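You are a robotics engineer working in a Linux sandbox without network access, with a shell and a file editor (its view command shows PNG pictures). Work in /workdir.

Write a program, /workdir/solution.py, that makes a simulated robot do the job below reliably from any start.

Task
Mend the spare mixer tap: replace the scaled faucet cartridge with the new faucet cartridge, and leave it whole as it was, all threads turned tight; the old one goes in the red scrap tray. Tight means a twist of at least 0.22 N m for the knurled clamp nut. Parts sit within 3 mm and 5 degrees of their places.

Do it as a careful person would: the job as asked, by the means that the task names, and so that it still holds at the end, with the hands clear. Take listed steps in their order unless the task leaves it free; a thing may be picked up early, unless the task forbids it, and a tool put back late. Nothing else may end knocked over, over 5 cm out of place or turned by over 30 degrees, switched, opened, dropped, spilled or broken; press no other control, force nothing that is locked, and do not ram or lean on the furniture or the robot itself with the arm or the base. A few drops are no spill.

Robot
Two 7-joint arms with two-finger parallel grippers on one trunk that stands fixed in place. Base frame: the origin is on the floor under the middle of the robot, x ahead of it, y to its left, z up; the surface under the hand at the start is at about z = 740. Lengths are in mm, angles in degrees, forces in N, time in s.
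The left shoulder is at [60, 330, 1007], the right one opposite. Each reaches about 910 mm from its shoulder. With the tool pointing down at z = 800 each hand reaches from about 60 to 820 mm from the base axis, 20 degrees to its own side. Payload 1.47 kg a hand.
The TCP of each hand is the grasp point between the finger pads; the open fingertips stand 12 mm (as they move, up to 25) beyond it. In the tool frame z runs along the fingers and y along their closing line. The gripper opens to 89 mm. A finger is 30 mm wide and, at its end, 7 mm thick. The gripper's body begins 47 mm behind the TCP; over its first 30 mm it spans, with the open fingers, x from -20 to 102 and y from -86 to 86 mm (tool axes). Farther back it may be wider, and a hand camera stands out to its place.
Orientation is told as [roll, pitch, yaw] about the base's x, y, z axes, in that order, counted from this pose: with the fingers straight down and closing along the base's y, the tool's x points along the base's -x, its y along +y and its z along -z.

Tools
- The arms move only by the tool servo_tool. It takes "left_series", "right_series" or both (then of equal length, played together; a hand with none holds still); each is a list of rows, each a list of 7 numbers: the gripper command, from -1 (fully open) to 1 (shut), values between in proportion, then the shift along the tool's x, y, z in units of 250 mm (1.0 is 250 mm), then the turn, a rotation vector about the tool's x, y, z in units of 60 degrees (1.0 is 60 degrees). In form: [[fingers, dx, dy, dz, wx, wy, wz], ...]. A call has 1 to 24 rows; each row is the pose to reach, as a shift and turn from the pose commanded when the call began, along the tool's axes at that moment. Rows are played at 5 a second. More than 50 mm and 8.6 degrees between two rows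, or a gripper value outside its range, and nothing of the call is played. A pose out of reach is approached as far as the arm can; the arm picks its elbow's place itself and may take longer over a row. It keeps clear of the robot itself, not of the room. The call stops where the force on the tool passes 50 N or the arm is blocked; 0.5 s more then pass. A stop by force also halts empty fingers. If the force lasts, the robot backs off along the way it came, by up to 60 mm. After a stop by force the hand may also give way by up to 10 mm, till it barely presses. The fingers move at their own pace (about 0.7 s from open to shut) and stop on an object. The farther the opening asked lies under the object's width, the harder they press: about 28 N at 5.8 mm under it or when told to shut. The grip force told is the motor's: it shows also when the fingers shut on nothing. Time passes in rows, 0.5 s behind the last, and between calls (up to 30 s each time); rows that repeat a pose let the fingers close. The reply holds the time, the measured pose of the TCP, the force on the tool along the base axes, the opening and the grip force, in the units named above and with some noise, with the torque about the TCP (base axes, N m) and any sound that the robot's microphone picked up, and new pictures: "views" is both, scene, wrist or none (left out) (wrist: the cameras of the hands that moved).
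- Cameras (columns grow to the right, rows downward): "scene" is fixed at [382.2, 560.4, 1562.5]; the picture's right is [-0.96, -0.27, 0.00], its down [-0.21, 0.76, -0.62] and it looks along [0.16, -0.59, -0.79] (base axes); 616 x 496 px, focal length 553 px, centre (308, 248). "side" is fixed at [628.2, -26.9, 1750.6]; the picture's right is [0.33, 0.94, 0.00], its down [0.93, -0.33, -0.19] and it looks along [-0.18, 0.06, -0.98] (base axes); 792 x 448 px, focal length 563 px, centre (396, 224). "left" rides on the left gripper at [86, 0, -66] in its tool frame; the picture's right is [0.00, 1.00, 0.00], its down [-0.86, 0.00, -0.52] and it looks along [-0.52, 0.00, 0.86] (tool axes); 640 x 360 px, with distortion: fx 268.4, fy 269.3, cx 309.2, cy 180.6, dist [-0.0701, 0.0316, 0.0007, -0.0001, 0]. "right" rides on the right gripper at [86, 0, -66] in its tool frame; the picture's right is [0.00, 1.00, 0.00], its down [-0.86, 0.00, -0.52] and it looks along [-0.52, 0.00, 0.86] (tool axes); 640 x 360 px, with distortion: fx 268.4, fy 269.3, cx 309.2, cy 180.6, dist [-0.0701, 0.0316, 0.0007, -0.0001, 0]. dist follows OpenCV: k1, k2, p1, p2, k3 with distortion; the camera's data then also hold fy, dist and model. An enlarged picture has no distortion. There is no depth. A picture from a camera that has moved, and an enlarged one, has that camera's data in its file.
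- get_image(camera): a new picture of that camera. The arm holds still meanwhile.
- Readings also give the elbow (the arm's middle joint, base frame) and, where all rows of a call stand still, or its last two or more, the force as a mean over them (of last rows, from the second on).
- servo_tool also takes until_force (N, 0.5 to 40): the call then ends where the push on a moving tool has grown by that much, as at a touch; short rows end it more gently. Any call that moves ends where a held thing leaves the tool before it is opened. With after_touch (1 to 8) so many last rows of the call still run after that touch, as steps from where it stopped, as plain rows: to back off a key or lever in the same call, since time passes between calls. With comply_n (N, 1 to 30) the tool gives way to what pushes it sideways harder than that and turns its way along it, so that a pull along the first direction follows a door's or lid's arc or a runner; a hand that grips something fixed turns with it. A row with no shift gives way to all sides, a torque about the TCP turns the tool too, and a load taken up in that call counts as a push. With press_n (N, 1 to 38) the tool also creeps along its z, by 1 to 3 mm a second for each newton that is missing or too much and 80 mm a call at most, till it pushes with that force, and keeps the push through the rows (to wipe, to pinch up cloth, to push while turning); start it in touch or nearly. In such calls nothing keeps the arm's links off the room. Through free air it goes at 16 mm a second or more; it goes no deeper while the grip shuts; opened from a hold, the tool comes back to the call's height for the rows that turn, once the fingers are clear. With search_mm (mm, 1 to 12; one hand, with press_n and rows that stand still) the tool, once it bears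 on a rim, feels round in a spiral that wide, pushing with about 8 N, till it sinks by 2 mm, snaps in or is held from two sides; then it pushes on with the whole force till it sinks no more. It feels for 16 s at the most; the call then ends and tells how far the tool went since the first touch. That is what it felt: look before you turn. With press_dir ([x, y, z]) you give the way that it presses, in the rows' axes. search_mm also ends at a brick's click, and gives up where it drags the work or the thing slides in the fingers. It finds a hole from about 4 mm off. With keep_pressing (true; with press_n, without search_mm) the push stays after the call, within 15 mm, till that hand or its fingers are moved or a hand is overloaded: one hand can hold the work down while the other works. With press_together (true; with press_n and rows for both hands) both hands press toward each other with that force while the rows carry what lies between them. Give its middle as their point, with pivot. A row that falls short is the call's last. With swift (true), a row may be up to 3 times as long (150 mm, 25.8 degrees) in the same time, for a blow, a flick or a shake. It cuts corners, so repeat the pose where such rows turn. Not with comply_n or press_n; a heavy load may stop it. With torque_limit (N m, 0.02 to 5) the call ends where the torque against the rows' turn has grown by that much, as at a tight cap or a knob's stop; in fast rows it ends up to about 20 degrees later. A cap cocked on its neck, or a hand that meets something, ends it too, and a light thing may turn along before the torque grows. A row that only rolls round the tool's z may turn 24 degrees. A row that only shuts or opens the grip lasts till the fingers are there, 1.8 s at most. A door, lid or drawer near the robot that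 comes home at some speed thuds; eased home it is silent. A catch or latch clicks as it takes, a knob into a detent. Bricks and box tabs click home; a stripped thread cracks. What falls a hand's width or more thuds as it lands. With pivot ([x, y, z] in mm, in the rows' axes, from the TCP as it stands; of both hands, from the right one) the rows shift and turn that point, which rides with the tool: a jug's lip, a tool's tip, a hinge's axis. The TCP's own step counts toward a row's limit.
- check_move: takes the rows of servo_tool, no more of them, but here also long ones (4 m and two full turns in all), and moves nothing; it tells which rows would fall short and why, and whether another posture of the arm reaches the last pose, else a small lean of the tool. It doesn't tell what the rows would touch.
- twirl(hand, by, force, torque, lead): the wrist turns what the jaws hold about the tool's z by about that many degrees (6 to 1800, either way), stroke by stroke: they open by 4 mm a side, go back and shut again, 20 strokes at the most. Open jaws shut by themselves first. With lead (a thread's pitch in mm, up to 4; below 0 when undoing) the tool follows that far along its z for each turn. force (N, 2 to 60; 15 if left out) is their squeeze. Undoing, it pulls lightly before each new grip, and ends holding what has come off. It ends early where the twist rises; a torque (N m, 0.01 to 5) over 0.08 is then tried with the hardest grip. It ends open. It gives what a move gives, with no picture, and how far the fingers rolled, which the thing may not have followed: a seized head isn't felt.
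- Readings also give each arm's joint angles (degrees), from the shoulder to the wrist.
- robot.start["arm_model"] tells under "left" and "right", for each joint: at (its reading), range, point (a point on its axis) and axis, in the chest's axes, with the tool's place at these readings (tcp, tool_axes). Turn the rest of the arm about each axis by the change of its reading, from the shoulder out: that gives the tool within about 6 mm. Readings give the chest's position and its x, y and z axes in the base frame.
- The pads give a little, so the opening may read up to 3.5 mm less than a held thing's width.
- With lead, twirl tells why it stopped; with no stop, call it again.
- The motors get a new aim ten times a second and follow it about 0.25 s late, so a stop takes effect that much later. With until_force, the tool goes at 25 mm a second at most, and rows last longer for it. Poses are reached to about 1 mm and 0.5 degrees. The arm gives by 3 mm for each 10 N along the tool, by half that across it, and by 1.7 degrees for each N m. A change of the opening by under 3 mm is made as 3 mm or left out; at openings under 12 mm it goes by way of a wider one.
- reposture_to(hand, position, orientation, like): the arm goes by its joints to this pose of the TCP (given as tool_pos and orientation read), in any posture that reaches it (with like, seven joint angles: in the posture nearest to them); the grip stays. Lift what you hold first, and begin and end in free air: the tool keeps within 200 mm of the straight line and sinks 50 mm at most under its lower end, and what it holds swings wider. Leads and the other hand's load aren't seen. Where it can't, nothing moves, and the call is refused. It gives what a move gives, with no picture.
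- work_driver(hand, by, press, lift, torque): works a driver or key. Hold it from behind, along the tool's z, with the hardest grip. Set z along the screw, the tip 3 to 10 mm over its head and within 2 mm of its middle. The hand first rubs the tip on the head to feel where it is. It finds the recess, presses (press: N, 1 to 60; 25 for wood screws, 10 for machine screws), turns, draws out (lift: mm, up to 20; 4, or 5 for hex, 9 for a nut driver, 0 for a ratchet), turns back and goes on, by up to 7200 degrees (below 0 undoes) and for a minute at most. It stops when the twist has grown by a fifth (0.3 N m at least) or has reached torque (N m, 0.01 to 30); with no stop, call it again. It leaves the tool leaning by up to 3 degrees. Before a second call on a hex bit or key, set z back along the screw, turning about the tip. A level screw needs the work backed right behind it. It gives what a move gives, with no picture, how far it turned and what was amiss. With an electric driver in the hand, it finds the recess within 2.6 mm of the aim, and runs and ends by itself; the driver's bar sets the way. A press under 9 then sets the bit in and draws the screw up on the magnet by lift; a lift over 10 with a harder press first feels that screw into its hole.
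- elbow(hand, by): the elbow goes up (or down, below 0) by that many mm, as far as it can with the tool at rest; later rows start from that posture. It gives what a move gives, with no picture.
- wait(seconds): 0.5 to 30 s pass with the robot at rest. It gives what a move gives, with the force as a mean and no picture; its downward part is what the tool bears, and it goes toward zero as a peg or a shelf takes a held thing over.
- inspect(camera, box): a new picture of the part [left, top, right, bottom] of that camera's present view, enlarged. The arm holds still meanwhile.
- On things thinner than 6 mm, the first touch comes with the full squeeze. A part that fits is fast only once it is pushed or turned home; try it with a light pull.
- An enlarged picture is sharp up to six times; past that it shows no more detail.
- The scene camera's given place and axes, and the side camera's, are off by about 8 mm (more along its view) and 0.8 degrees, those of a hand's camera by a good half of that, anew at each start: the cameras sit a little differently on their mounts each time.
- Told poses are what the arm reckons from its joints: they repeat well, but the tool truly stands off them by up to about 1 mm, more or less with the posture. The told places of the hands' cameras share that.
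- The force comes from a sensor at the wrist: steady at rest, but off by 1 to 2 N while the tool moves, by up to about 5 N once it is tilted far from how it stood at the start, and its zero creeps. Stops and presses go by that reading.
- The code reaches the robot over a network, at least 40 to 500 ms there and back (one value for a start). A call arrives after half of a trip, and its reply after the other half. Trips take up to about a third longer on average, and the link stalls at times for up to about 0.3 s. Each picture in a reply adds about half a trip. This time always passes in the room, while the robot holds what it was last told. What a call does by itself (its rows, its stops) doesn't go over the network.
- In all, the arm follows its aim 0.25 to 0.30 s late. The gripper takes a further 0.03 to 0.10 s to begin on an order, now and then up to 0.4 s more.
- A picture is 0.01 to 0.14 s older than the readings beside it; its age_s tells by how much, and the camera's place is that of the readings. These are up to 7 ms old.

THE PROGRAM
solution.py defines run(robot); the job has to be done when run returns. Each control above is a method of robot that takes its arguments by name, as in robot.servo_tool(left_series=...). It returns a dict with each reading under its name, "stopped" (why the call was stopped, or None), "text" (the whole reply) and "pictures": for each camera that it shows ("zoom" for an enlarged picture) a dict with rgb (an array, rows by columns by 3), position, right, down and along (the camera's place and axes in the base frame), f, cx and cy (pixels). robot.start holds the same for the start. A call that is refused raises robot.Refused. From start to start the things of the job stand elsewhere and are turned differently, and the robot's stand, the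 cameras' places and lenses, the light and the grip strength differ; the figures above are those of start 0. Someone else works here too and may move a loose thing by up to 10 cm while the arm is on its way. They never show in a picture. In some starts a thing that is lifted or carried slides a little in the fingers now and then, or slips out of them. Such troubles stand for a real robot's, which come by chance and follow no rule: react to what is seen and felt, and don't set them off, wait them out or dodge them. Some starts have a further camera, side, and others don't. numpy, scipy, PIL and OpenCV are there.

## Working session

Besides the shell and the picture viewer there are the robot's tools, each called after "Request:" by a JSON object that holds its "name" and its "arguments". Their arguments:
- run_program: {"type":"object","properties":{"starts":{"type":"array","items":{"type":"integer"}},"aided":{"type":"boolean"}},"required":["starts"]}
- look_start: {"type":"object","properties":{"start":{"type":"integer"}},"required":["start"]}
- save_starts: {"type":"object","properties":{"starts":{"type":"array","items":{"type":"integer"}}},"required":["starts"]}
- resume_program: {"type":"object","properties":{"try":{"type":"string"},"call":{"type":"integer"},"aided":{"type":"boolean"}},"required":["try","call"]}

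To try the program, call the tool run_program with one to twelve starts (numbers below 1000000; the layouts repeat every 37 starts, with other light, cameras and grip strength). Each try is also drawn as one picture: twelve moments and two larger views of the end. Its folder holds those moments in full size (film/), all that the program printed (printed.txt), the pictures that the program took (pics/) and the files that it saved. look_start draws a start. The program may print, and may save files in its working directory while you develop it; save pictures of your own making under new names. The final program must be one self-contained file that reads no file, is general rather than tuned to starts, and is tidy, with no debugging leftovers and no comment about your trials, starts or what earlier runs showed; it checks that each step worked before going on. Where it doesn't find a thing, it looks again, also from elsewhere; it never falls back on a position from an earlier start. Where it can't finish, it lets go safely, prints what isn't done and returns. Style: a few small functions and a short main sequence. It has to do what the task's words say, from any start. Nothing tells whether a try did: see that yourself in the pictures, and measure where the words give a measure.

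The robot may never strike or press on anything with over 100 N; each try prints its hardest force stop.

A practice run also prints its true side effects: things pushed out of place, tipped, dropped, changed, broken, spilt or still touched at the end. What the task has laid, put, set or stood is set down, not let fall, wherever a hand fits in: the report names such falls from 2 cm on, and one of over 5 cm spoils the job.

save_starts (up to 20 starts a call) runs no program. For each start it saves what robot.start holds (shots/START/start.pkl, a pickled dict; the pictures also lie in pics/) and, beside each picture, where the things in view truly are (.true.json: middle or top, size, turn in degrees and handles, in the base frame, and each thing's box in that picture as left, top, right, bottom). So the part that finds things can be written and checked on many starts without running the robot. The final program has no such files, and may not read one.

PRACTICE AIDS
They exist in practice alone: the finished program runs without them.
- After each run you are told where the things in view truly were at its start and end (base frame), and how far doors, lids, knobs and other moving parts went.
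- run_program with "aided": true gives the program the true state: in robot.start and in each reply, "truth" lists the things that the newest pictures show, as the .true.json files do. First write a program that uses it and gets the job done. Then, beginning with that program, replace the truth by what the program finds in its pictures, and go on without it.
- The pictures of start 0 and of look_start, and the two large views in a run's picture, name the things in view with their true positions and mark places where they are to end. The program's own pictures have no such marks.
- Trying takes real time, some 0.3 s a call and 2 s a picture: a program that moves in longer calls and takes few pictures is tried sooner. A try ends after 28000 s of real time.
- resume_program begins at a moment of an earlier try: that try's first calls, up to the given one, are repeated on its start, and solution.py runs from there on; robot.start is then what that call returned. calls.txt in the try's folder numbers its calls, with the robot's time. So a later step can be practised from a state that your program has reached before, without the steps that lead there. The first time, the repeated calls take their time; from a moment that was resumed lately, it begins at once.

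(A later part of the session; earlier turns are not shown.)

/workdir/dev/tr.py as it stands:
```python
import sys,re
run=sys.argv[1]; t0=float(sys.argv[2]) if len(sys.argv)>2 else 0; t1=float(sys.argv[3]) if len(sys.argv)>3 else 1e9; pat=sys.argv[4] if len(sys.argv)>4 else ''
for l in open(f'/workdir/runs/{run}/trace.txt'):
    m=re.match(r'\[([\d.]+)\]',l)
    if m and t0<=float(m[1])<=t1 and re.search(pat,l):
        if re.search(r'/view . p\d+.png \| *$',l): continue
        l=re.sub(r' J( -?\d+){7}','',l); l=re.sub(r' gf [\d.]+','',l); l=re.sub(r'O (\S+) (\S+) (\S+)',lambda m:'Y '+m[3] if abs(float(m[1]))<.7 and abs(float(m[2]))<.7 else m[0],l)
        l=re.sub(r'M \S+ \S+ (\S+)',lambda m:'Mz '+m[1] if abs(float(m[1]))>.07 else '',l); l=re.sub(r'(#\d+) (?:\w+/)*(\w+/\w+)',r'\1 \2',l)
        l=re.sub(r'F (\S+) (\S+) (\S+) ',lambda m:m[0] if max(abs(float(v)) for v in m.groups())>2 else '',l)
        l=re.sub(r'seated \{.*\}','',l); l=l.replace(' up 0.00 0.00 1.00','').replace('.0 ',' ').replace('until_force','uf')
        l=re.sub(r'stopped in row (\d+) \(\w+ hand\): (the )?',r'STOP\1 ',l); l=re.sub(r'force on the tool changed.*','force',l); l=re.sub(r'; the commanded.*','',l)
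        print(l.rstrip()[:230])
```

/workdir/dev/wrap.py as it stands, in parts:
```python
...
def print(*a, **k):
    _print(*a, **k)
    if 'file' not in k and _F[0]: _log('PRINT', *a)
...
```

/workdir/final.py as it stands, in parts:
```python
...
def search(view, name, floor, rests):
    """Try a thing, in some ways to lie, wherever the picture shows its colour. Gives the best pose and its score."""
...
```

```bash
cd /workdir && for s in 0 1 7 13 3 10 16 17; do echo == $s; python dev/tr.py 011_start$s 0 2000 'set_on/(feel|press)|PRINT|> feel_top' | sed 's/ axis.*//; s/the right tool went since the first touch/went/; s/the left tool went since the first touch/went/' | cut -c1-170 | awk -v s=$s '{ if (s==7 && /^\[(2[7-9]|3|4[0-3])/ && !/^\[[0-9][0-9]\./) next; print }' | grep -v "^\[[0-9][0-9]\?\.[0-9]\]"; done
```

```text
== 0
[168.7]   > feel_top old 0.7 
[280.8] #159 set_on/feel r 18 uf=4 P 557.9 -20.6 910 Y 0  gap 10.1 |  new:560 -21 868 y-90 t0 STOP18 force
[289.1]   > feel_top new 0.6 
[312.8] #179 set_on/feel r 24 uf=4 P 557.5 -20.2 889.2 Y 1.9 F -2.7 0.4 -0.4  gap 48.8 |  nut:558 -21 872 y77 t0 STOP21 force
[314.4] #180 set_on/press r 5 press_n=8 P 557 -19.8 885.4 Y 2 F -5.8 -1.2 7.3  gap 48.8 |  nut:558 -20 868 y77 t0 lever:426 147 757 y-67 t19
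[324.8]   > feel_top nut 5.6 
[397.5]   > feel_top nut 0.9 
[430.4] #243 set_on/feel r 24 uf=4 P 558.8 -19.7 878.2 Y 2.3  gap 53.8 |  dome:558 -21 870 y92 t0 STOP23 force
[439.9]   > feel_top dome 2 
[451.0]   > feel_top dome 0.9 
[471.4] #267 set_on/feel r 16 uf=4 P 557.3 -19.6 918.9 Y -0.1  gap 34.7 |  lever:525 -21 908 y-89 t2 STOP15 force
[479.1]   > feel_top lever 1.8 
[488.2]   > feel_top lever 0.6 
[488.2] PRINT The tap is mended.
== 1
[181.3]   > feel_top old -0.1 
[240.0] #130 set_on/feel r 18 uf=4 P 558.7 -170 909.4 Y 0.1  gap 10.1 |  new:559 -170 868 y-90 t0 STOP18 force
[249.2]   > feel_top new 0 
[276.5] #151 set_on/feel r 24 uf=4 P 557.5 -169.7 888.2 Y -11.8  gap 47.5 |  new:560 -170 868 y-90 t0 nut:560 -170 871 y18 t6 STOP22 force
[278.2] #152 set_on/press r 5 press_n=8 P 556.8 -169.6 884.2 Y -11.8 F -5.5 -0.1 5.1  gap 47.2 |  nut:558 -170 868 y18 t0
[289.7]   > feel_top nut 4.8 
[353.1]   > feel_top nut 0.5 
[386.1] #208 set_on/feel r 24 uf=4 P 557.9 -170 881.1 Y -12  gap 54 |  dome:558 -170 870 y78 t0 STOP23 force
[387.8] #209 set_on/press r 5 press_n=8 P 558.6 -170.1 881 Y -12 F -1.8 -0.4 6.9  gap 54 |  dome:559 -170 870 y78 t0
[394.1] #210 set_on/press r 3 press_n=8 search_mm=6 P 557.6 -170.6 881.3 O 0.8 -0.6 -11.8  gap 54 |  dome:558 -170 870 y78 t1 went: [-1.0, -0.6, 0.4] STOP3 it sank and be
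[403.9]   > feel_top dome 1.5 
[415.4]   > feel_top dome 0.1 
[439.9] #238 set_on/feel r 16 uf=4 P 558 -169.8 930 Y 0.5  gap 34.9 |  lever:522 -169 920 y-90 t2 STOP12 force
[441.6] #239 set_on/press r 5 press_n=8 P 560 -169.5 927.8 Y 0.4 F 2.7 -0.2 3.2  gap 34.9 |  lever:524 -169 918 y-91 t1
[444.2] #240 set_on/press r 3 press_n=8 search_mm=6 P 560.9 -169.6 917.3 Y 0.5  gap 34.9 |  lever:525 -169 907 y-90 t1 went: [0.6, -0.1, -9.7] STOP3 it sank and bears aga
[452.8]   > feel_top lever 0.9 
[462.8]   > feel_top lever -0.2 
[462.8] PRINT The tap is mended.
== 7
[171.7]   > feel_top old 1.1 
[476.3] #254 set_on/feel r 18 uf=4 P 609.1 -118.1 909.5 Y -90  gap 10.1 |  new:610 -119 868 y-90 t0 STOP18 force
[486.4]   > feel_top new 1 
[510.2] #274 set_on/feel r 24 uf=4 P 608.6 -119.2 886 Y -8.9  gap 47.2 |  new:609 -120 868 y-91 t0 nut:609 -120 869 y21 t4 STOP22 force
[520.3]   > feel_top nut 6.1 
[582.1]   > feel_top nut 1.4 
[612.7] #328 set_on/feel r 24 uf=4 P 608.9 -119.9 877.8 Y -8.7  gap 53.9 |  dome:608 -120 870 y81 t0 STOP23 force
[622.5]   > feel_top dome 2.4 
[633.9]   > feel_top dome 1.3 
[657.2] #353 set_on/feel r 16 uf=4 P 608.9 -119.4 918.5 Y 0.3  gap 34.6 |  lever:574 -120 908 y-89 t1 STOP15 force
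[665.0]   > feel_top lever 2.1 
[674.2]   > feel_top lever 0.9 
[674.2] PRINT The tap is mended.
== 13
[102.8]   > feel_top nut 0.5 
[180.7]   > feel_top old -0.1 
[288.0] #153 set_on/feel r 18 uf=4 P 708.5 -121.4 909.1 Y 90.1  gap 9.9 |  new:709 -120 868 y-90 t0 STOP18 force
[300.1]   > feel_top new -0.1 
[332.8] #178 set_on/feel r 24 uf=4 P 708.9 -120.7 885.4 Y -11.8  gap 48.9 |  nut:708 -120 868 y119 t0 STOP22 force
[343.4]   > feel_top nut 5.1 
[409.9]   > feel_top nut 0.7 
[443.8] #236 set_on/feel r 24 uf=4 P 709.2 -121.2 877.3 Y -12.1  gap 54 |  dome:708 -120 870 y78 t1 STOP23 force
[454.1]   > feel_top dome 1.8 
[466.4]   > feel_top dome 0.5 
[490.2] #262 set_on/feel r 17 uf=4 P 708.6 -121 918.4 Y -0.5  gap 34.8 |  lever:675 -120 908 y-90 t1 STOP16 force
[499.1]   > feel_top lever 1.2 
[508.9]   > feel_top lever -0.1 
[508.9] PRINT The tap is mended.
== 3
[181.2]   > feel_top old -0.2 
[275.9] PRINT fit new: the fingers are empty
[308.8] #165 set_on/feel r 18 uf=4 P 657.8 -169.3 909.1 Y 90.2  gap 10 |  new:659 -170 868 y-90 t0 STOP18 force
[321.2]   > feel_top new -0.4 
[353.1] #190 set_on/feel r 24 uf=4 P 656.6 -169 885.7 Y -14.8  gap 48.8 |  nut:658 -170 868 y126 t0 STOP22 force
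[363.9]   > feel_top nut 4.7 
[435.6]   > feel_top nut 0.1 
[460.1] #244 set_on/feel r 24 uf=4 P 658.8 -169.7 878.6 Y -14.8 F 2.5 -0.4 -0.2  gap 54 |  dome:658 -170 870 y-15 t0 STOP23 force
[470.3]   > feel_top dome 1.2 
[482.6]   > feel_top dome 0.1 
[506.5] #269 set_on/feel r 16 uf=4 P 658.2 -168.5 918.7 Y 0.4  gap 34.8 |  lever:625 -171 908 y-88 t2 STOP15 force
[515.3]   > feel_top lever 0.5 
[525.5]   > feel_top lever -0.4 
[525.5] PRINT The tap is mended.
== 10
[176.1]   > feel_top old 0.1 
[244.8] #139 set_on/feel l 18 uf=4 P 657.6 31 918.4 Y 90  gap 9.9 |  new:659 29 868 y-90 t0 STOP15 force
[246.4] #140 set_on/press l 5 press_n=8 P 657.9 30.9 918.3 Y 89.9 F -1.9 1.6 7.6  gap 9.9 |
[263.3] #141 set_on/press l 3 press_n=8 search_mm=6 P 658.6 32.7 918.2 Y 92.9 F -1.7 -0.6 8.2  gap 9.9 |  new:660 31 868 y-87 t1 went: [0.5, 2.0, -0.4]
[263.3] PRINT fit new: it does not go on
[311.5] #172 set_on/feel l 18 uf=4 P 658 29.9 910.1 Y -90  gap 9.9 |  new:659 31 868 y-91 t0 STOP18 force
[323.2]   > feel_top new -0.2 
[348.9] #194 set_on/feel l 24 uf=4 P 656.4 30.2 885 Y 2.9  gap 47.1 |  new:660 30 868 y-90 t0 nut:658 30 868 y33 t0 STOP22 force
[358.9]   > feel_top nut 5 
[425.5]   > feel_top nut 0.4 
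[456.7] #249 set_on/feel l 24 uf=4 P 658.1 30.7 878.1 Y 3.5  gap 54 |  dome:658 30 870 y93 t0 STOP23 force
[466.0]   > feel_top dome 1.5 
[477.3]   > feel_top dome 0.2 
[500.8] #275 set_on/feel l 17 uf=4 P 657.9 30.3 918.4 Y 0  gap 35 |  lever:625 30 908 y-90 t2 STOP16 force
[508.5]   > feel_top lever 0.9 
[517.6]   > feel_top lever -0.2 
[517.6] PRINT The tap is mended.
== 16
[155.7]   > feel_top old 0.6 
[251.3] #142 set_on/feel r 18 uf=4 P 609.2 -119.8 910.2 Y 89.7  gap 9.9 |  new:610 -119 868 y-90 t0 STOP18 force
[262.6]   > feel_top new 0.6 
[292.2] #167 set_on/feel r 24 uf=4 P 609.5 -119.5 884.9 Y -8.9  gap 48.7 |  nut:608 -120 868 y120 t0 STOP22 force
[303.1]   > feel_top nut 5.3 
[364.6]   > feel_top nut 1.1 
[400.6] #227 set_on/feel r 24 uf=4 P 609.1 -119.4 877.7 Y -8.8  gap 55.1 |  dome:609 -120 870 y88 t0 STOP23 force
[410.1]   > feel_top dome 2.1 
[421.3]   > feel_top dome 0.8 
[441.3] #252 set_on/feel r 16 uf=4 P 609.8 -119.4 918.6 Y -0.5  gap 34.8 |  lever:575 -120 908 y-89 t2 STOP15 force
[448.9]   > feel_top lever 1.5 
[458.0]   > feel_top lever 0.3 
[458.0] PRINT The tap is mended.
== 17
[105.5]   > feel_top nut 0.2 
[192.6]   > feel_top old -0.1 
[300.9] #143 set_on/feel r 18 uf=4 P 607.8 30.7 943.2 Y -180  gap 10.1 |  new:611 30 902 y-89 t1 STOP9 force
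[302.8] #144 set_on/press r 5 press_n=8 P 607.7 30.7 943.1 Y -179.9 F -2.4 -1.4 7.2  gap 10.1 |
[311.6] #145 set_on/press r 3 press_n=8 search_mm=6 P 604.8 31 909.8 O -0.8 1.5 179.9  gap 10.1 |  new:609 31 868 y-90 t2 went: [-3.0, 0.4, -33.4] STOP3 it sank and bears
[324.1]   > feel_top new -0.3 
[359.8] #169 set_on/feel r 24 uf=4 P 607.7 31 885.6 Y 3.4  gap 47.3 |  nut:608 30 868 y123 t0 STOP22 force
[371.3]   > feel_top nut 4.9 
[444.0]   > feel_top nut 0.5 
[480.9] #225 set_on/feel r 24 uf=4 P 607.3 30.9 877.5 Y 3.3  gap 54 |  dome:608 30 870 y93 t0 STOP23 force
[491.8]   > feel_top dome 1.3 
[505.8]   > feel_top dome -0 
[533.6] #252 set_on/feel r 16 uf=4 P 607.6 31.1 918.4 Y 0.4  gap 34.8 |  lever:574 31 908 y-90 t1 STOP15 force
[543.3]   > feel_top lever 0.7 
[554.2]   > feel_top lever -0.3 
[554.2] PRINT The tap is mended.
```

```bash
cd /workdir && for s in 0 1 7 13 3 10 16 17; do echo == $s $(grep 'tighten' runs/011_start$s/trace.txt | sed 's/.* O [^ ]* [^ ]* \([^ ]*\) .* M [^ ]* [^ ]* \([^ ]*\) .*/\1:\2/' | tr '\n' ' '); done; for s in 12 19 14 15; do echo == $s; grep -B2 REFUSED runs/011_start$s/trace.txt | cut -c1-200 | head -24; done
```

```text
== 0 171.5:0.20 169.2:0.04 166.9:0.36 164.2:0.37 161.7:0.32 159.1:0.15 156.2:0.08 154.0:0.10 151.3:-0.20 148.9:0.49
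== 1 155.8:0.23 153.5:0.43
== 7 160.3:0.23 157.9:-0.18 155.5:0.45
== 13 158.8:0.07 156.6:0.33 154.2:0.39 151.6:0.52
== 3 151.5:0.11 149.0:0.04 146.4:0.01 143.9:-0.06 139.6:0.31 137.1:0.46
== 10 112.7:0.11 110.4:0.25 108.1:0.21 105.7:0.33 103.4:0.59
== 16 160.7:0.06 158.4:0.22 156.1:0.31 153.7:0.53
== 17 172.2:0.07 169.8:-0.03 167.5:0.35 165.4:0.59
== 12
[64.7] #32 rise/move r 7  P 511.1 -449.3 969.9 O 0.0 -0.1 136.6 F 0.0 -0.5 -0.8 M 0.05 -0.01 0.00 gap 34.8 gf 28.2 J -16 -0 1 117 0 64 28 |  lever:486.0 -425.0 960.0 y-135 t3
[69.2] #33 unfold/swing_to r 0  P 493.0 24.8 1049.8 O -0.1 -0.2 9.4 F -0.1 -0.1 -0.8 M 0.02 0.02 0.01 gap 34.8 gf 27.9 J 37 16 3 83 -1 81 -149 |  lever:528.0 30.0 1040.0 y98 t3
[69.2] swing_to reposture_to REFUSED it found no way there; nothing moved
--
[99.5] #50 rise/move r 3  P 559.3 -170.3 970.5 O 0.0 -0.1 -89.8 F 0.1 0.2 -0.3 M -0.03 0.02 0.02 gap 54.0 gf 28.4 J 29 10 -12 104 2 66 -74 |  dome:559.0 -170.0 962.0 y-90 t0
[102.0] #51 unfold/swing_to r 0  P 493.5 24.8 1050.1 O 0.0 0.1 9.3 F 0.3 -0.4 -0.3 M 0.05 0.06 0.03 gap 54.0 gf 27.5 J 37 17 3 82 -1 81 -149 |  dome:494.0 25.0 1042.0 y9 t0
[102.0] swing_to reposture_to REFUSED it found no way there; nothing moved
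--
[173.4] #85 rise/move r 3  P 559.0 -169.7 969.9 O 0.0 0.1 -12.3 F 0.0 0.0 -0.6 M -0.01 0.01 0.02 gap 48.8 gf 27.3 J 21 10 -4 104 1 66 -150 |  nut:558.0 -170.0 953.0 y30 t0
[175.0] #86 unfold/swing_to r 0  P 493.1 24.8 1049.7 O 0.0 0.3 9.2 F 0.1 -0.2 -0.7 M 0.02 0.01 0.02 gap 48.8 gf 28.2 J 37 17 2 82 -0 81 -150 |  nut:492.0 25.0 1033.0 y51 t0
[175.0] swing_to reposture_to REFUSED it found no way there; nothing moved
== 19
[136.7] #76 park/rise/unfold/swing_to l 0  P 620.3 330.1 1049.8 O 0.0 0.0 29.9 F 0.7 -0.2 0.1 M 0.03 0.09 0.00 gap 36.0 gf 0.0 J -2 17 2 82 -1 81 -150 | 
[139.8] #77 put_down/travel/park/move l 12  P 299.6 419.4 1019.9 O -0.1 -0.2 45.2 F 0.6 -0.2 0.3 M 0.03 0.09 0.00 gap 36.0 gf 0.1 J -10 -46 -7 145 -5 80 -149 | 
[139.8] put_down/travel/unfold/swing_to reposture_to REFUSED it found no way there; nothing moved
--
[205.4] #112 rise/move l 7  P 534.5 235.8 970.5 O -0.1 -0.2 -164.3 F 0.6 0.0 -1.0 M 0.00 0.06 0.01 gap 34.9 gf 27.9 J 4 3 8 113 -0 64 27 |  lever:500.0 225.0 961.0 y-73 t2
[209.8] #113 unfold/swing_to l 0  P 509.5 -3.2 1050.2 O -0.1 0.3 -6.3 F 0.8 0.3 -1.1 M -0.06 0.14 0.00 gap 34.9 gf 28.0 J 33 17 4 82 -1 82 -149 |  lever:546.0 -7.0 1040.0 y85 t1
[209.8] swing_to reposture_to REFUSED it found no way there; nothing moved
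== 14
[64.4] #31 rise/move r 7  P 550.1 -279.8 969.7 O 0.1 0.3 157.1 F -0.5 0.1 -1.3 M -0.03 -0.09 -0.01 gap 34.8 gf 27.8 J 4 4 2 112 -0 64 29 |  lever:518.0 -268.0 959.0 y-110 t2
[69.0] #32 unfold/swing_to r 0  P 509.6 3.7 1049.8 O -0.1 0.1 6.3 F 0.3 0.3 -1.2 M -0.04 0.05 0.00 gap 34.8 gf 28.0 J 33 17 4 82 -1 81 -149 |  lever:544.0 9.0 1039.0 y99 t2
[69.0] swing_to reposture_to REFUSED it found no way there; nothing moved
--
[102.1] #50 rise/move r 3  P 657.6 -70.3 969.9 O -0.5 0.1 -89.8 F -0.2 0.4 -0.6 M -0.06 -0.04 0.00 gap 54.0 gf 28.6 J 32 40 -16 60 10 81 -72 |  dome:657.0 -70.0 961.0 y-90 t1
[104.7] #51 unfold/swing_to r 0  P 509.2 3.5 1050.0 O -0.1 0.0 6.5 F -0.3 0.7 -0.3 M -0.09 -0.05 -0.01 gap 54.0 gf 27.8 J 34 16 3 82 -1 81 -149 |  dome:509.0 4.0 1038.0 y6 t0
[104.7] swing_to reposture_to REFUSED it found no way there; nothing moved
--
[173.1] #86 park/rise/unfold/swing_to r 0  P 620.3 -329.9 1049.8 O -0.2 0.2 -29.9 F -1.0 -0.2 -0.2 M 0.03 -0.15 -0.01 gap 35.9 gf 0.0 J -1 17 2 82 -0 82 -150 |  new:505.0 -35.0 1058.0 y4 t90
[176.4] #87 put_down/travel/park/move r 12  P 299.5 -420.2 1018.7 O 0.4 -0.3 -45.2 F -0.3 0.4 -0.4 M -0.05 -0.04 -0.01 gap 35.9 gf 0.0 J -10 -46 -8 146 -5 80 -149 | 
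[176.4] put_down/travel/unfold/swing_to reposture_to REFUSED it found no way there; nothing moved
== 15
[152.1] #77 rise/move r 3  P 557.9 -69.9 969.5 O 0.0 -0.1 -2.5 F 0.3 -0.4 -0.6 M 0.08 0.05 -0.01 gap 47.6 gf 28.0 J 19 18 10 94 -3 68 -148 |  nut:558.0 -70.0 953.0 y28 t0
[153.6] #78 unfold/swing_to r 0  P 491.8 26.7 1050.3 O 0.0 0.2 9.2 F 0.3 -0.1 -0.4 M 0.03 0.05 0.00 gap 47.6 gf 27.8 J 38 17 2 82 -0 82 -149 |  nut:492.0 26.0 1034.0 y40 t0
[153.6] swing_to reposture_to REFUSED it found no way there; nothing moved
--
[269.5] #144 fetch/hand_over/rise/move r 2  P 452.4 109.7 970.6 O -0.3 0.2 2.8 F 0.3 -0.1 -0.4 M 0.03 0.05 -0.01 gap 34.7 gf 27.5 J 29 26 25 85 -11 72 -128 |  old:469.0 110.0 951.0 y-88 t81
[270.8] #145 fetch/hand_over/unfold/swing_to r 0  P 491.7 26.0 1049.9 O -0.1 0.1 9.4 F 0.1 -0.3 0.0 M 0.06 0.02 -0.01 gap 34.7 gf 27.6 J 37 17 3 82 -1 81 -149 |  old:508.0 29.0 1031.0 y-81 t81
[270.8] fetch/hand_over/swing_to reposture_to REFUSED it found no way there; nothing moved
--
[326.9] #181 fetch/hand_over/rise/move r 7  P 439.8 147.1 970.7 O 0.0 0.1 6.8 F 0.0 -0.3 -0.3 M 0.07 0.01 -0.01 gap 34.5 gf 27.5 J 46 28 8 79 -4 74 -133 |  old:460.0 150.0 952.0 y-84 t90
[328.9] #182 fetch/hand_over/unfold/swing_to r 0  P 491.6 27.6 1049.8 O -0.1 0.0 9.5 F 0.5 -0.6 -0.3 M 0.10 0.09 -0.01 gap 34.5 gf 28.1 J 37 17 3 82 -1 81 -149 |  old:509.0 31.0 1031.0 y-81 t91
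[328.9] fetch/hand_over/swing_to reposture_to REFUSED it found no way there; nothing moved
--
[358.2] #200 fetch/hand_over/rise/move r 7  P 422.4 101.8 970.4 O -0.1 0.0 18.3 F 0.3 -0.2 -0.1 M 0.05 0.06 -0.01 gap 34.5 gf 27.6 J 43 18 9 93 -3 69 -146 |  old:442.0 109.0 951.0 y-72 t90
[359.4] #201 fetch/hand_over/unfold/swing_to r 0  P 492.4 26.4 1050.1 O 0.2 0.0 9.6 F 0.2 -0.8 0.1 M 0.12 0.04 -0.01 gap 34.5 gf 28.2 J 35 17 5 82 -1 81 -149 |  old:513.0 31.0 1031.0 y-81 t90
[359.4] fetch/hand_over/swing_to reposture_to REFUSED it found no way there; nothing moved
--
[385.4] #217 fetch/hand_over/rise/move r 7  P 429.9 104.6 970.3 O -0.1 -0.2 18.1 F 0.7 -0.4 0.2 M 0.09 0.11 0.00 gap 34.5 gf 27.7 J 41 20 11 92 -4 69 -146 |  old:449.0 112.0 951.0 y-71 t90
[386.5] #218 fetch/hand_over/unfold/swing_to r 0  P 491.9 26.7 1050.1 O 0.0 0.2 9.8 F 0.2 -0.3 0.0 M 0.06 0.03 -0.02 gap 34.5 gf 27.9 J 38 17 2 82 -0 81 -150 |  old:512.0 31.0 1031.0 y-80 t90
[386.5] fetch/hand_over/swing_to reposture_to REFUSED it found no way there; nothing moved
--
[413.1] #234 fetch/hand_over/rise/move r 7  P 425.1 104.0 970.4 O 0.0 0.2 17.8 F 0.5 -0.3 -0.1 M 0.05 0.09 -0.01 gap 34.5 gf 28.1 J 41 19 10 92 -4 69 -146 |  old:444.0 111.0 951.0 y-73 t90
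[414.2] #235 fetch/hand_over/unfold/swing_to r 0  P 492.2 26.1 1050.1 O 0.2 0.0 9.4 F 0.0 -0.4 0.4 M 0.06 0.02 0.00 gap 34.5 gf 27.7 J 36 16 4 82 -1 81 -149 |  old:512.0 30.0 1031.0 y-81 t90
[414.2] fetch/hand_over/swing_to reposture_to REFUSED it found no way there; nothing moved
--
```

```bash
cd /workdir && awk '/EXPERIMENT new/,/FAILED new/' runs/011_start19/trace.txt | grep -v "view . p" | tail -22 | cut -c1-220; awk '/EXPERIMENT old/,/_right old/' runs/011_start15/trace.txt | grep -v "view . p" | tail -52 | cut -c1-220
```

```text
[97.1] #58 fetch/pick_up/feel l 12 until_force=5 P 507.6 -129.9 825.2 O -0.1 0.0 -95.2 F 0.9 -0.1 0.3 M 0.01 0.12 0.00 gap 36.0 gf 0.0 J 73 50 -40 79 34 64 113 | 
[97.1]   > verify new p14 507.5 -130.7 748.0 yaw 84.8 up 0.00 0.00 1.00
[98.9] #60 pick_up/grip/shut/jaws l 1  P 507.2 -130.1 824.8 O -0.1 0.0 -95.2 F 0.5 -0.3 0.2 M 0.02 0.07 0.01 gap 10.1 gf 28.0 J 73 50 -40 79 34 64 113 | 
[100.2] #61 grip/let_go/open_for/jaws l 1  P 507.2 -130.1 824.8 O -0.1 0.0 -95.2 F 0.7 -0.2 0.4 M 0.02 0.10 0.00 gap 36.0 gf 0.1 J 73 50 -40 79 34 64 113 | 
[101.8] #62 fetch/pick_up/grip/stroke l 4  P 507.2 -130.5 825.4 O -0.1 0.0 174.5 F 0.5 0.0 0.2 M -0.02 0.08 -0.01 gap 36.0 gf 0.1 J 63 45 -24 80 20 60 30 | 
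[103.2] #63 pick_up/grip/shut/jaws l 1  P 506.8 -130.3 824.6 O -0.1 -0.1 174.6 F 0.5 -0.1 0.2 M 0.01 0.07 0.00 gap 10.1 gf 28.1 J 63 45 -24 80 20 60 30 |  new:507.0 -129.0 784.0 y-6 t0
[105.1] #64 rise/move l 6  P 506.6 -129.6 970.5 O 0.1 0.1 174.6 F 0.6 -0.3 -0.2 M 0.04 0.09 0.00 gap 10.1 gf 27.9 J 62 38 -25 66 16 79 33 |  new:507.0 -129.0 930.0 y-6 t1
[109.6] #65 unfold/swing_to l 0  P 509.4 -3.2 1050.1 O 0.2 0.0 -6.5 F 0.7 -0.2 -0.4 M 0.02 0.11 -0.01 gap 10.1 gf 28.0 J 35 17 2 82 -1 81 -150 |  new:509.0 -5.0 1010.0 y173 t0
[114.0] #66 swing_to l 0  P 505.2 77.4 1060.1 O 89.9 -5.0 -180.0 F 0.8 -0.1 -0.4 M -0.01 0.07 -0.11 gap 10.1 gf 27.5 J -6 7 7 126 90 88 -38 |  new:506.0 37.0 1059.0 y0 t90
[115.3] #67 open_for/jaws r 1  P 300.9 -420.4 1020.5 O 0.0 0.1 -45.0 F 0.2 0.3 0.1 M -0.04 0.02 0.00 gap 61.2 gf 0.1 J -10 -45 -8 145 -5 80 -150 | 
[121.0] #68 swing_to r 0  P 506.3 -114.4 1132.9 O 5.1 0.2 90.2 F 0.0 0.1 -0.2 M -0.02 0.00 0.01 gap 61.2 gf 0.1 J -98 -34 91 74 35 108 92 | 
[123.0] #69 move r 6  P 507.1 16.0 1133.0 O 4.8 -0.2 89.7 F 0.6 0.2 -0.2 M -0.02 0.08 0.01 gap 61.2 gf 0.0 J -112 -44 104 47 48 116 109 | 
[126.5] #70 feel r 14 until_force=5 P 506.8 16.3 1077.4 O 4.8 -0.2 89.7 F 0.2 0.3 0.1 M -0.03 0.03 0.01 gap 61.2 gf 0.0 J -100 -45 99 66 46 106 104 | 
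[128.4] #71 shut/jaws r 1  P 507.1 16.3 1077.8 O 4.6 -0.2 89.5 F 2.9 0.0 -0.1 M -0.20 0.02 -0.01 gap 34.9 gf 28.1 J -100 -45 99 66 46 106 104 |  new:505.0 37.0 1059.0 y0 t90
[129.5] #72 shut r 2  P 507.3 16.3 1077.7 O 4.7 -0.2 89.7 F 1.7 0.7 0.0 M -0.20 -0.02 0.03 gap 34.9 gf 27.6 J -101 -45 99 65 46 106 104 |  new:506.0 37.0 1059.0 y0 t90
[130.8] #73 let_go/open_for/jaws l 1  P 505.2 77.4 1060.2 O 89.9 -5.0 179.8 F 1.0 0.0 0.2 M -0.04 0.06 -0.15 gap 36.0 gf 0.1 J -6 7 7 126 90 89 -38 |  new:505.0 37.0 1058.0 y0 t90
[132.0] #74 back_off l 2  P 504.7 136.9 1060.5 O 89.9 -5.0 179.9 F 0.8 -0.5 0.2 M -0.05 0.06 -0.11 gap 36.0 gf 0.0 J -11 8 3 126 84 95 -38 |  new:506.0 37.0 1058.0 y0 t90
[133.6] #75 travel/park/rise/back_off l 2  P 504.7 227.1 1060.1 O 89.9 -5.1 -179.8 F 1.4 -0.5 0.1 M -0.05 0.07 -0.19 gap 36.0 gf 0.0 J -18 11 -3 121 76 105 -39 | 
[136.7] #76 park/rise/unfold/swing_to l 0  P 620.3 330.1 1049.8 O 0.0 0.0 29.9 F 0.7 -0.2 0.1 M 0.03 0.09 0.00 gap 36.0 gf 0.0 J -2 17 2 82 -1 81 -150 | 
[139.8] #77 put_down/travel/park/move l 12  P 299.6 419.4 1019.9 O -0.1 -0.2 45.2 F 0.6 -0.2 0.3 M 0.03 0.09 0.00 gap 36.0 gf 0.1 J -10 -46 -7 145 -5 80 -149 | 
[139.8] put_down/travel/unfold/swing_to reposture_to REFUSED it found no way there; nothing moved
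[139.8] PRINT EXPERIMENT FAILED new the arm cannot get there: it found no way there; nothing moved
[185.6] #98 open_for/jaws l 1  P 300.4 420.0 1019.7 O -0.2 0.1 44.8 F -0.2 0.1 -0.5 M -0.01 -0.03 0.00 gap 60.5 gf 0.1 J 34 -60 -35 143 -30 91 -121 | 
[190.6] #99 swing_to l 0  P 461.2 113.5 1132.6 O -5.1 0.0 -90.2 F -0.5 -0.1 -0.1 M 0.00 -0.08 0.00 gap 60.5 gf 0.1 J -83 -40 74 84 39 110 88 | 
[192.4] #100 move l 6  P 462.0 -16.0 1132.7 O -5.0 0.2 -89.7 F -0.1 0.2 -0.3 M -0.01 0.00 0.00 gap 60.5 gf 0.1 J -95 -44 89 63 49 115 105 | 
[195.9] #101 feel l 14 until_force=5 P 462.2 -15.5 1077.4 O -5.0 0.2 -89.6 F 0.0 0.0 -0.3 M 0.00 0.01 0.01 gap 60.5 gf 0.0 J -87 -47 86 76 49 107 101 | 
[197.2] #102 shut/jaws l 1  P 461.7 -15.6 1077.7 O -5.0 0.1 -89.7 F -1.6 0.2 0.4 M -0.04 0.01 -0.03 gap 35.2 gf 28.1 J -87 -47 86 76 49 107 101 |  old:461.0 -37.0 1059.0 y180 t90
[198.3] #103 let_go/open_for/jaws r 1  P 460.4 -77.4 1060.2 O -89.8 -5.0 179.8 F 0.4 -0.4 0.0 M 0.01 0.01 0.06 gap 36.1 gf 0.1 J 6 -1 -5 136 91 89 -40 |  old:461.0 -37.0 1058.0 y180 t90
[199.4] #104 back_off r 2  P 459.8 -137.1 1059.8 O -89.8 -5.1 179.7 F 0.4 -0.7 -0.2 M 0.06 0.01 0.08 gap 36.1 gf 0.1 J 1 -0 -10 135 84 96 -40 | 
[200.8] #105 travel/park/rise/back_off r 2  P 459.9 -226.7 1060.2 O -89.7 -5.1 179.7 F 0.6 -0.1 0.1 M 0.00 0.01 0.10 gap 36.1 gf 0.0 J -6 4 -17 130 75 107 -41 |  old:461.0 -37.0 1059.0 y180 t90
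[203.8] #106 park/rise/unfold/swing_to r 0  P 620.0 -329.8 1049.8 O -0.1 0.0 -29.9 F 0.3 0.0 0.1 M 0.00 0.05 -0.01 gap 36.1 gf 0.0 J 0 17 0 82 -0 81 -150 |  old:462.0 -37.0 1059.0 y180 t90
[206.9] #107 put_down/travel/park/move r 12  P 299.9 -419.1 1019.3 O -0.1 0.1 -45.1 F 0.3 -0.2 0.0 M 0.03 0.03 0.00 gap 36.1 gf 0.1 J -10 -46 -7 145 -5 80 -149 |  old:461.0 -37.0 1059.0 y180 t90
[210.0] #108 put_down/travel/stroke l 12  P 461.4 -15.9 1077.5 O -0.9 5.0 -9.9 F -0.7 -0.3 -0.7 M 0.04 -0.09 0.00 gap 35.2 gf 28.1 J -103 -20 132 80 17 92 -160 |  old:483.0 -19.0 1057.0 y-100 t94
[212.1] #109 put_down/travel/move l 7  P 448.1 110.3 970.6 O 0.0 0.0 2.2 F -0.2 0.1 -0.5 M -0.02 -0.03 0.01 gap 34.7 gf 27.4 J -99 7 130 121 -6 63 -144 |  old:471.0 112.0 952.0 y-88 t89
[213.8] #110 put_down/travel/move l 5  P 449.0 110.9 852.6 O -0.1 -0.3 1.6 F -0.1 -0.1 -0.2 M 0.01 -0.02 0.00 gap 34.7 gf 27.9 J -96 -8 125 132 10 44 -156 |  old:472.0 112.0 834.0 y-88 t89
[218.2] #111 put_down/feel l 22 until_force=4 P 448.2 110.5 788.5 O 0.0 -0.3 1.7 F -0.7 1.0 -0.4 M -0.01 -0.07 0.03 gap 34.7 gf 28.0 J -104 -19 135 133 23 35 -166 |  old:471.0 112.0 770.0 y-88 t89 stopped in row 19 (left
[219.3] #112 put_down/let_go/open_for/jaws l 1  P 448.2 110.4 788.6 O 0.0 -0.3 1.6 F -0.3 0.1 -0.4 M -0.02 -0.05 0.00 gap 60.5 gf 0.0 J -104 -19 135 133 23 35 -166 |  old:470.0 112.0 769.0 y-86 t82
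[221.3] #113 look/travel/rise/move l 7  P 448.0 110.1 970.0 O -0.1 0.0 1.5 F -0.2 0.1 -0.5 M -0.01 -0.03 0.00 gap 60.5 gf 0.1 J -95 8 126 121 -7 63 -144 | 
[222.4] #114 locate/look/travel/move l 2  P 432.9 109.7 970.0 O 0.0 0.1 -0.3 F -0.1 0.2 -0.4 M -0.03 -0.02 0.00 gap 60.5 gf 0.0 J -94 12 128 124 -10 64 -142 | 
[222.4]   > spot old True p7 435.2 108.7 765.5 yaw 2.3 up -1.00 0.00 0.00 s0.88
[222.4] PRINT SPOILT old
[227.4] #116 look/travel/park/move l 12  P 300.1 420.1 1020.7 O 0.0 -0.1 45.0 F -0.2 0.0 -0.4 M 0.00 -0.03 0.00 gap 60.5 gf 0.1 J -140 63 143 142 -32 94 -117 | 
[228.7] #117 locate/look/travel/move r 3  P 300.3 -418.9 970.0 O -0.1 0.0 -50.6 F 0.2 -0.1 0.4 M 0.03 0.03 0.00 gap 36.1 gf 0.1 J -11 -45 -7 153 -6 72 -144 | 
[228.7]   > spot old False p8 
[231.9] #119 locate/look/travel/move r 7  P 460.3 -399.5 970.3 O 0.2 0.1 -39.6 F 0.5 -0.1 0.2 M 0.03 0.08 -0.01 gap 36.1 gf 0.0 J -2 -12 -7 129 -2 63 -149 | 
[231.9]   > spot old False p9 
[235.1] #121 locate/look/travel/move r 8  P 459.8 -199.9 969.3 O -0.3 -0.1 -12.0 F 0.3 -0.4 0.3 M 0.07 0.04 0.00 gap 36.1 gf 0.1 J 12 -9 6 127 1 63 -150 | 
[235.1]   > spot old False p10 
[238.3] #123 look/travel/unfold/swing_to r 0  P 615.9 -397.6 1050.3 O 0.0 0.0 -36.6 F 0.3 -0.1 0.1 M 0.03 0.05 0.00 gap 36.1 gf 0.1 J -7 16 0 82 -0 81 -150 | 
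[239.8] #124 locate/look/travel/move r 4  P 640.1 -400.0 969.9 O 0.0 0.0 -37.1 F 0.3 -0.2 0.1 M 0.05 0.06 0.00 gap 36.1 gf 0.1 J -7 22 0 87 -0 70 -150 | 
[239.8]   > spot old False p11 
[242.6] #126 locate/look/travel/move r 8  P 640.2 -199.2 970.4 O 0.0 0.0 -17.5 F 0.4 -0.3 0.2 M 0.05 0.06 0.00 gap 36.1 gf 0.0 J 5 25 10 84 -4 72 -147 | 
[242.6]   > spot old False p12 
[246.2] #128 locate/look/travel/move r 10  P 459.5 -0.3 969.9 O -0.2 0.0 9.8 F 0.1 -0.4 0.0 M 0.07 0.02 0.00 gap 36.1 gf 0.0 J 18 10 24 105 -4 66 -147 | 
[246.2]   > spot old True p13 435.8 106.1 765.5 yaw 7.5 up -1.00 0.00 0.00 s0.82
[250.1] #130 locate/look/travel/move r 5  P 436.6 106.3 970.0 O 0.4 -0.1 18.9 F 0.3 -0.2 0.2 M 0.04 0.04 -0.01 gap 36.1 gf 0.0 J 27 22 28 90 -10 70 -143 | 
[250.1]   > spot old True p14 435.0 107.2 765.5 yaw 4.5 up -1.00 0.00 0.00 s0.89
[252.7] #132 fetch/pick_up/open_for/jaws r 1  P 436.7 105.9 970.0 O 0.4 -0.1 18.9 F 0.2 -0.3 0.3 M 0.06 0.03 0.00 gap 61.2 gf 0.0 J 27 22 28 90 -10 70 -143 | 
[254.2] #133 fetch/pick_up/travel/move r 4  P 450.5 108.3 969.9 O -0.1 0.0 4.7 F 0.5 -0.3 0.2 M 0.06 0.08 -0.01 gap 61.2 gf 0.1 J 29 25 25 86 -11 72 -130 | 
[256.1] #134 fetch/pick_up/travel/move r 6  P 451.6 107.8 828.1 O -0.1 0.0 4.7 F 0.3 -0.2 0.4 M 0.04 0.05 -0.01 gap 61.2 gf 0.0 J 30 33 21 97 -14 52 -127 | 
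[256.1]   > verify old p15 435.4 109.1 765.5 yaw 3.2 up -1.00 0.00 0.00
[256.1]   > turned_over old False 435.4 109.1 765.5 yaw 3.2 up -1.00 0.00 0.00
[257.6] #136 fetch/pick_up/move r 2  P 450.8 110.4 828.4 O -0.1 0.0 3.2 F 0.4 0.0 0.4 M 0.02 0.07 0.00 gap 61.2 gf 0.0 J 31 33 21 97 -14 52 -126 | 
[260.9] #137 fetch/pick_up/feel r 12 until_force=5 P 451.4 110.5 784.5 O -0.2 -0.1 3.2 F -0.3 -0.5 2.7 M -0.09 0.02 -0.04 gap 61.2 gf 1.2 J 32 38 20 98 -16 47 -124 | 
[260.9]   > verify old p16 435.0 109.6 765.5 yaw 3.0 up -1.00 0.00 0.00
[262.4] #139 fetch/pick_up/move r 2  P 451.7 110.7 784.5 O 0.1 -0.1 2.6 F -0.3 -0.8 4.4 M -0.13 0.01 -0.04 gap 61.6 gf 1.2 J 32 38 20 98 -16 47 -124 | 
[263.4] #140 fetch/pick_up/move r 2  P 451.6 110.4 784.3 O -0.3 0.1 3.0 F -0.5 -0.5 5.3 M -0.14 -0.04 -0.02 gap 61.6 gf 1.1 J 32 38 20 98 -16 48 -124 | 
[265.2] #141 pick_up/grip/shut/jaws r 1  P 453.0 109.2 788.1 O -0.2 -0.1 3.0 F -0.7 -5.3 12.7 M -0.34 0.01 -0.09 gap 34.7 gf 27.3 J 31 37 20 98 -16 48 -124 |  new:460.0 -327.0 784.0 y3 t0 nut:491.0 82.0 756.0 y-32 t179 o
[266.3] #142 fetch/pick_up/grip/shut r 2  P 452.9 109.1 788.2 O 0.1 -0.3 3.2 F 0.9 -2.1 11.1 M -0.20 -0.06 -0.03 gap 34.7 gf 28.0 J 31 37 20 98 -16 47 -125 | 
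[268.4] #143 fetch/hand_over/rise/move r 7  P 452.1 108.5 962.8 O 0.2 0.3 3.4 F 0.3 -0.3 -0.1 M 0.05 0.04 -0.01 gap 34.7 gf 27.7 J 28 25 25 87 -11 71 -129 |  old:468.0 109.0 944.0 y-87 t81
[269.5] #144 fetch/hand_over/rise/move r 2  P 452.4 109.7 970.6 O -0.3 0.2 2.8 F 0.3 -0.1 -0.4 M 0.03 0.05 -0.01 gap 34.7 gf 27.5 J 29 26 25 85 -11 72 -128 |  old:469.0 110.0 951.0 y-88 t81
[270.8] #145 fetch/hand_over/unfold/swing_to r 0  P 491.7 26.0 1049.9 O -0.1 0.1 9.4 F 0.1 -0.3 0.0 M 0.06 0.02 -0.01 gap 34.7 gf 27.6 J 37 17 3 82 -1 81 -149 |  old:508.0 29.0 1031.0 y-81 t81
[270.8] fetch/hand_over/swing_to reposture_to REFUSED it found no way there; nothing moved
[270.8] PRINT _right old: the arm cannot get there: it found no way there; nothing moved
```

```bash
cd /workdir && cat > dev/nut.py <<'EOF'
import sys,re,glob
for f in sorted(glob.glob(f'/workdir/runs/{sys.argv[1]}_start*/trace.txt')):
    y=None; y0=None; out=[]
    for l in open(f):
        m=re.search(r' nut:\S+ \S+ (\S+) y(-?\d+)',l)
        if m: y=int(m[2])
        if 'screw_on/back_off' in l: y0=y; out=[]
        if y0 is not None and ('tighten' in l or 'torque' in l and 'stopped' in l):
            mz=re.search(r' M \S+ \S+ (\S+)',l)[1]; out.append(f"{(y0-y+180)%360-180}:{mz}"+('S' if 'stopped' in l else ''))
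    if y0 is not None: print(f.split('/')[-2],'final',(y0-y+180)%360-180,' '.join(out))
EOF
python dev/nut.py 011; python dev/nut.py 010; python dev/tr.py 011_start0 360 395 'screw_on' | cut -c1-200
```

```text
011_start0 final 18 10:-0.13S 12:0.20 14:0.04 16:0.36 16:0.37 16:0.32 16:0.15 16:0.08 16:0.10 16:-0.20 18:-0.52S 18:0.49
011_start1 final 15 11:-0.20S 13:0.23 15:0.43
011_start10 final 19 8:-0.14S 10:0.11 13:0.25 15:0.21 17:0.33 19:0.59
011_start13 final 18 13:-0.17S 13:0.07 16:0.33 16:0.39 18:0.52
011_start16 final 20 14:-0.14S 14:0.06 18:0.22 18:0.31 20:0.53
011_start17 final 17 9:-0.09S 11:0.07 13:-0.03 15:0.35 17:0.59
011_start3 final 18 10:-0.07S 10:0.11 12:0.04 12:0.01 12:-0.06 15:-0.25S 15:0.31 18:0.46
011_start7 final 15 9:0.04S 11:0.23 13:-0.18 15:0.45
[360.1] #203 regrip/stroke r 13  P 558 -20 880.6 Y 2.2  gap 73.3 |
[361.9] #204 shut/jaws r 1  P 557.9 -19.8 880.6 Y 2.2  gap 48.8 |
[367.3] #205 screw_on/stroke r 24 torque_limit=0.15 P 558.5 -19.4 879.6 Y -148.1  gap 48.8 |  new:560 -21 868 y-90 t0 nut:558 -20 864 y105 t0
[369.5] #206 screw_on/stroke r 24 torque_limit=0.15 P 558.5 -19.6 879.4 Y 173.5 Mz -0.13 gap 48.8 |  new:560 -20 868 y-90 t0 nut:558 -20 863 y67 t0 STOP8 torque grew by the amount asked
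[370.9] #207 screw_on/tighten r 4  P 558.5 -19.6 879.4 Y 171.5 Mz 0.20 gap 48.8 |  new:560 -21 868 y-90 t0 nut:558 -20 863 y65 t0
[372.4] #208 screw_on/tighten r 4  P 558.4 -19.6 879.4 Y 169.2  gap 48.8 |  new:560 -20 868 y-90 t0 nut:558 -20 863 y63 t0
[373.9] #209 screw_on/tighten r 4  P 558.4 -19.6 879.3 Y 166.9 Mz 0.36 gap 48.8 |  new:560 -21 868 y-90 t0 nut:558 -20 863 y61 t0
[375.3] #210 screw_on/tighten r 4  P 558.2 -19.6 879.3 Y 164.2 Mz 0.37 gap 48.8 |
[376.8] #211 screw_on/tighten r 4  P 558.1 -19.6 879.4 Y 161.7 Mz 0.32 gap 48.8 |
[378.2] #212 screw_on/tighten r 4  P 557.7 -19.8 879.5 Y 159.1 Mz 0.15 gap 48.8 |
[379.7] #213 screw_on/tighten r 4  P 558.5 -19.9 879.6 Y 156.2 F 2.1 -0.4 0.3 Mz 0.08 gap 48.4 |
[381.1] #214 screw_on/tighten r 4  P 557.8 -19.5 879.6 Y 154 Mz 0.10 gap 48 |
[382.6] #215 screw_on/tighten r 4  P 558.6 -20 879.7 Y 151.3 Mz -0.20 gap 47.6 |
[383.5] #216 screw_on/stroke r 14 torque_limit=0.15 P 558.4 -19.8 879.8 Y 149.8 Mz -0.52 gap 47.2 |  nut:558 -20 863 y59 t0 STOP2 torque grew by the amount asked
[385.0] #217 screw_on/tighten r 4  P 558.2 -19.7 879.7 Y 148.9 Mz 0.49 gap 47.2 |
[386.0] #218 open_for/jaws r 1  P 558.2 -19.7 879.7 Y 148.3  gap 72.9 |
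```

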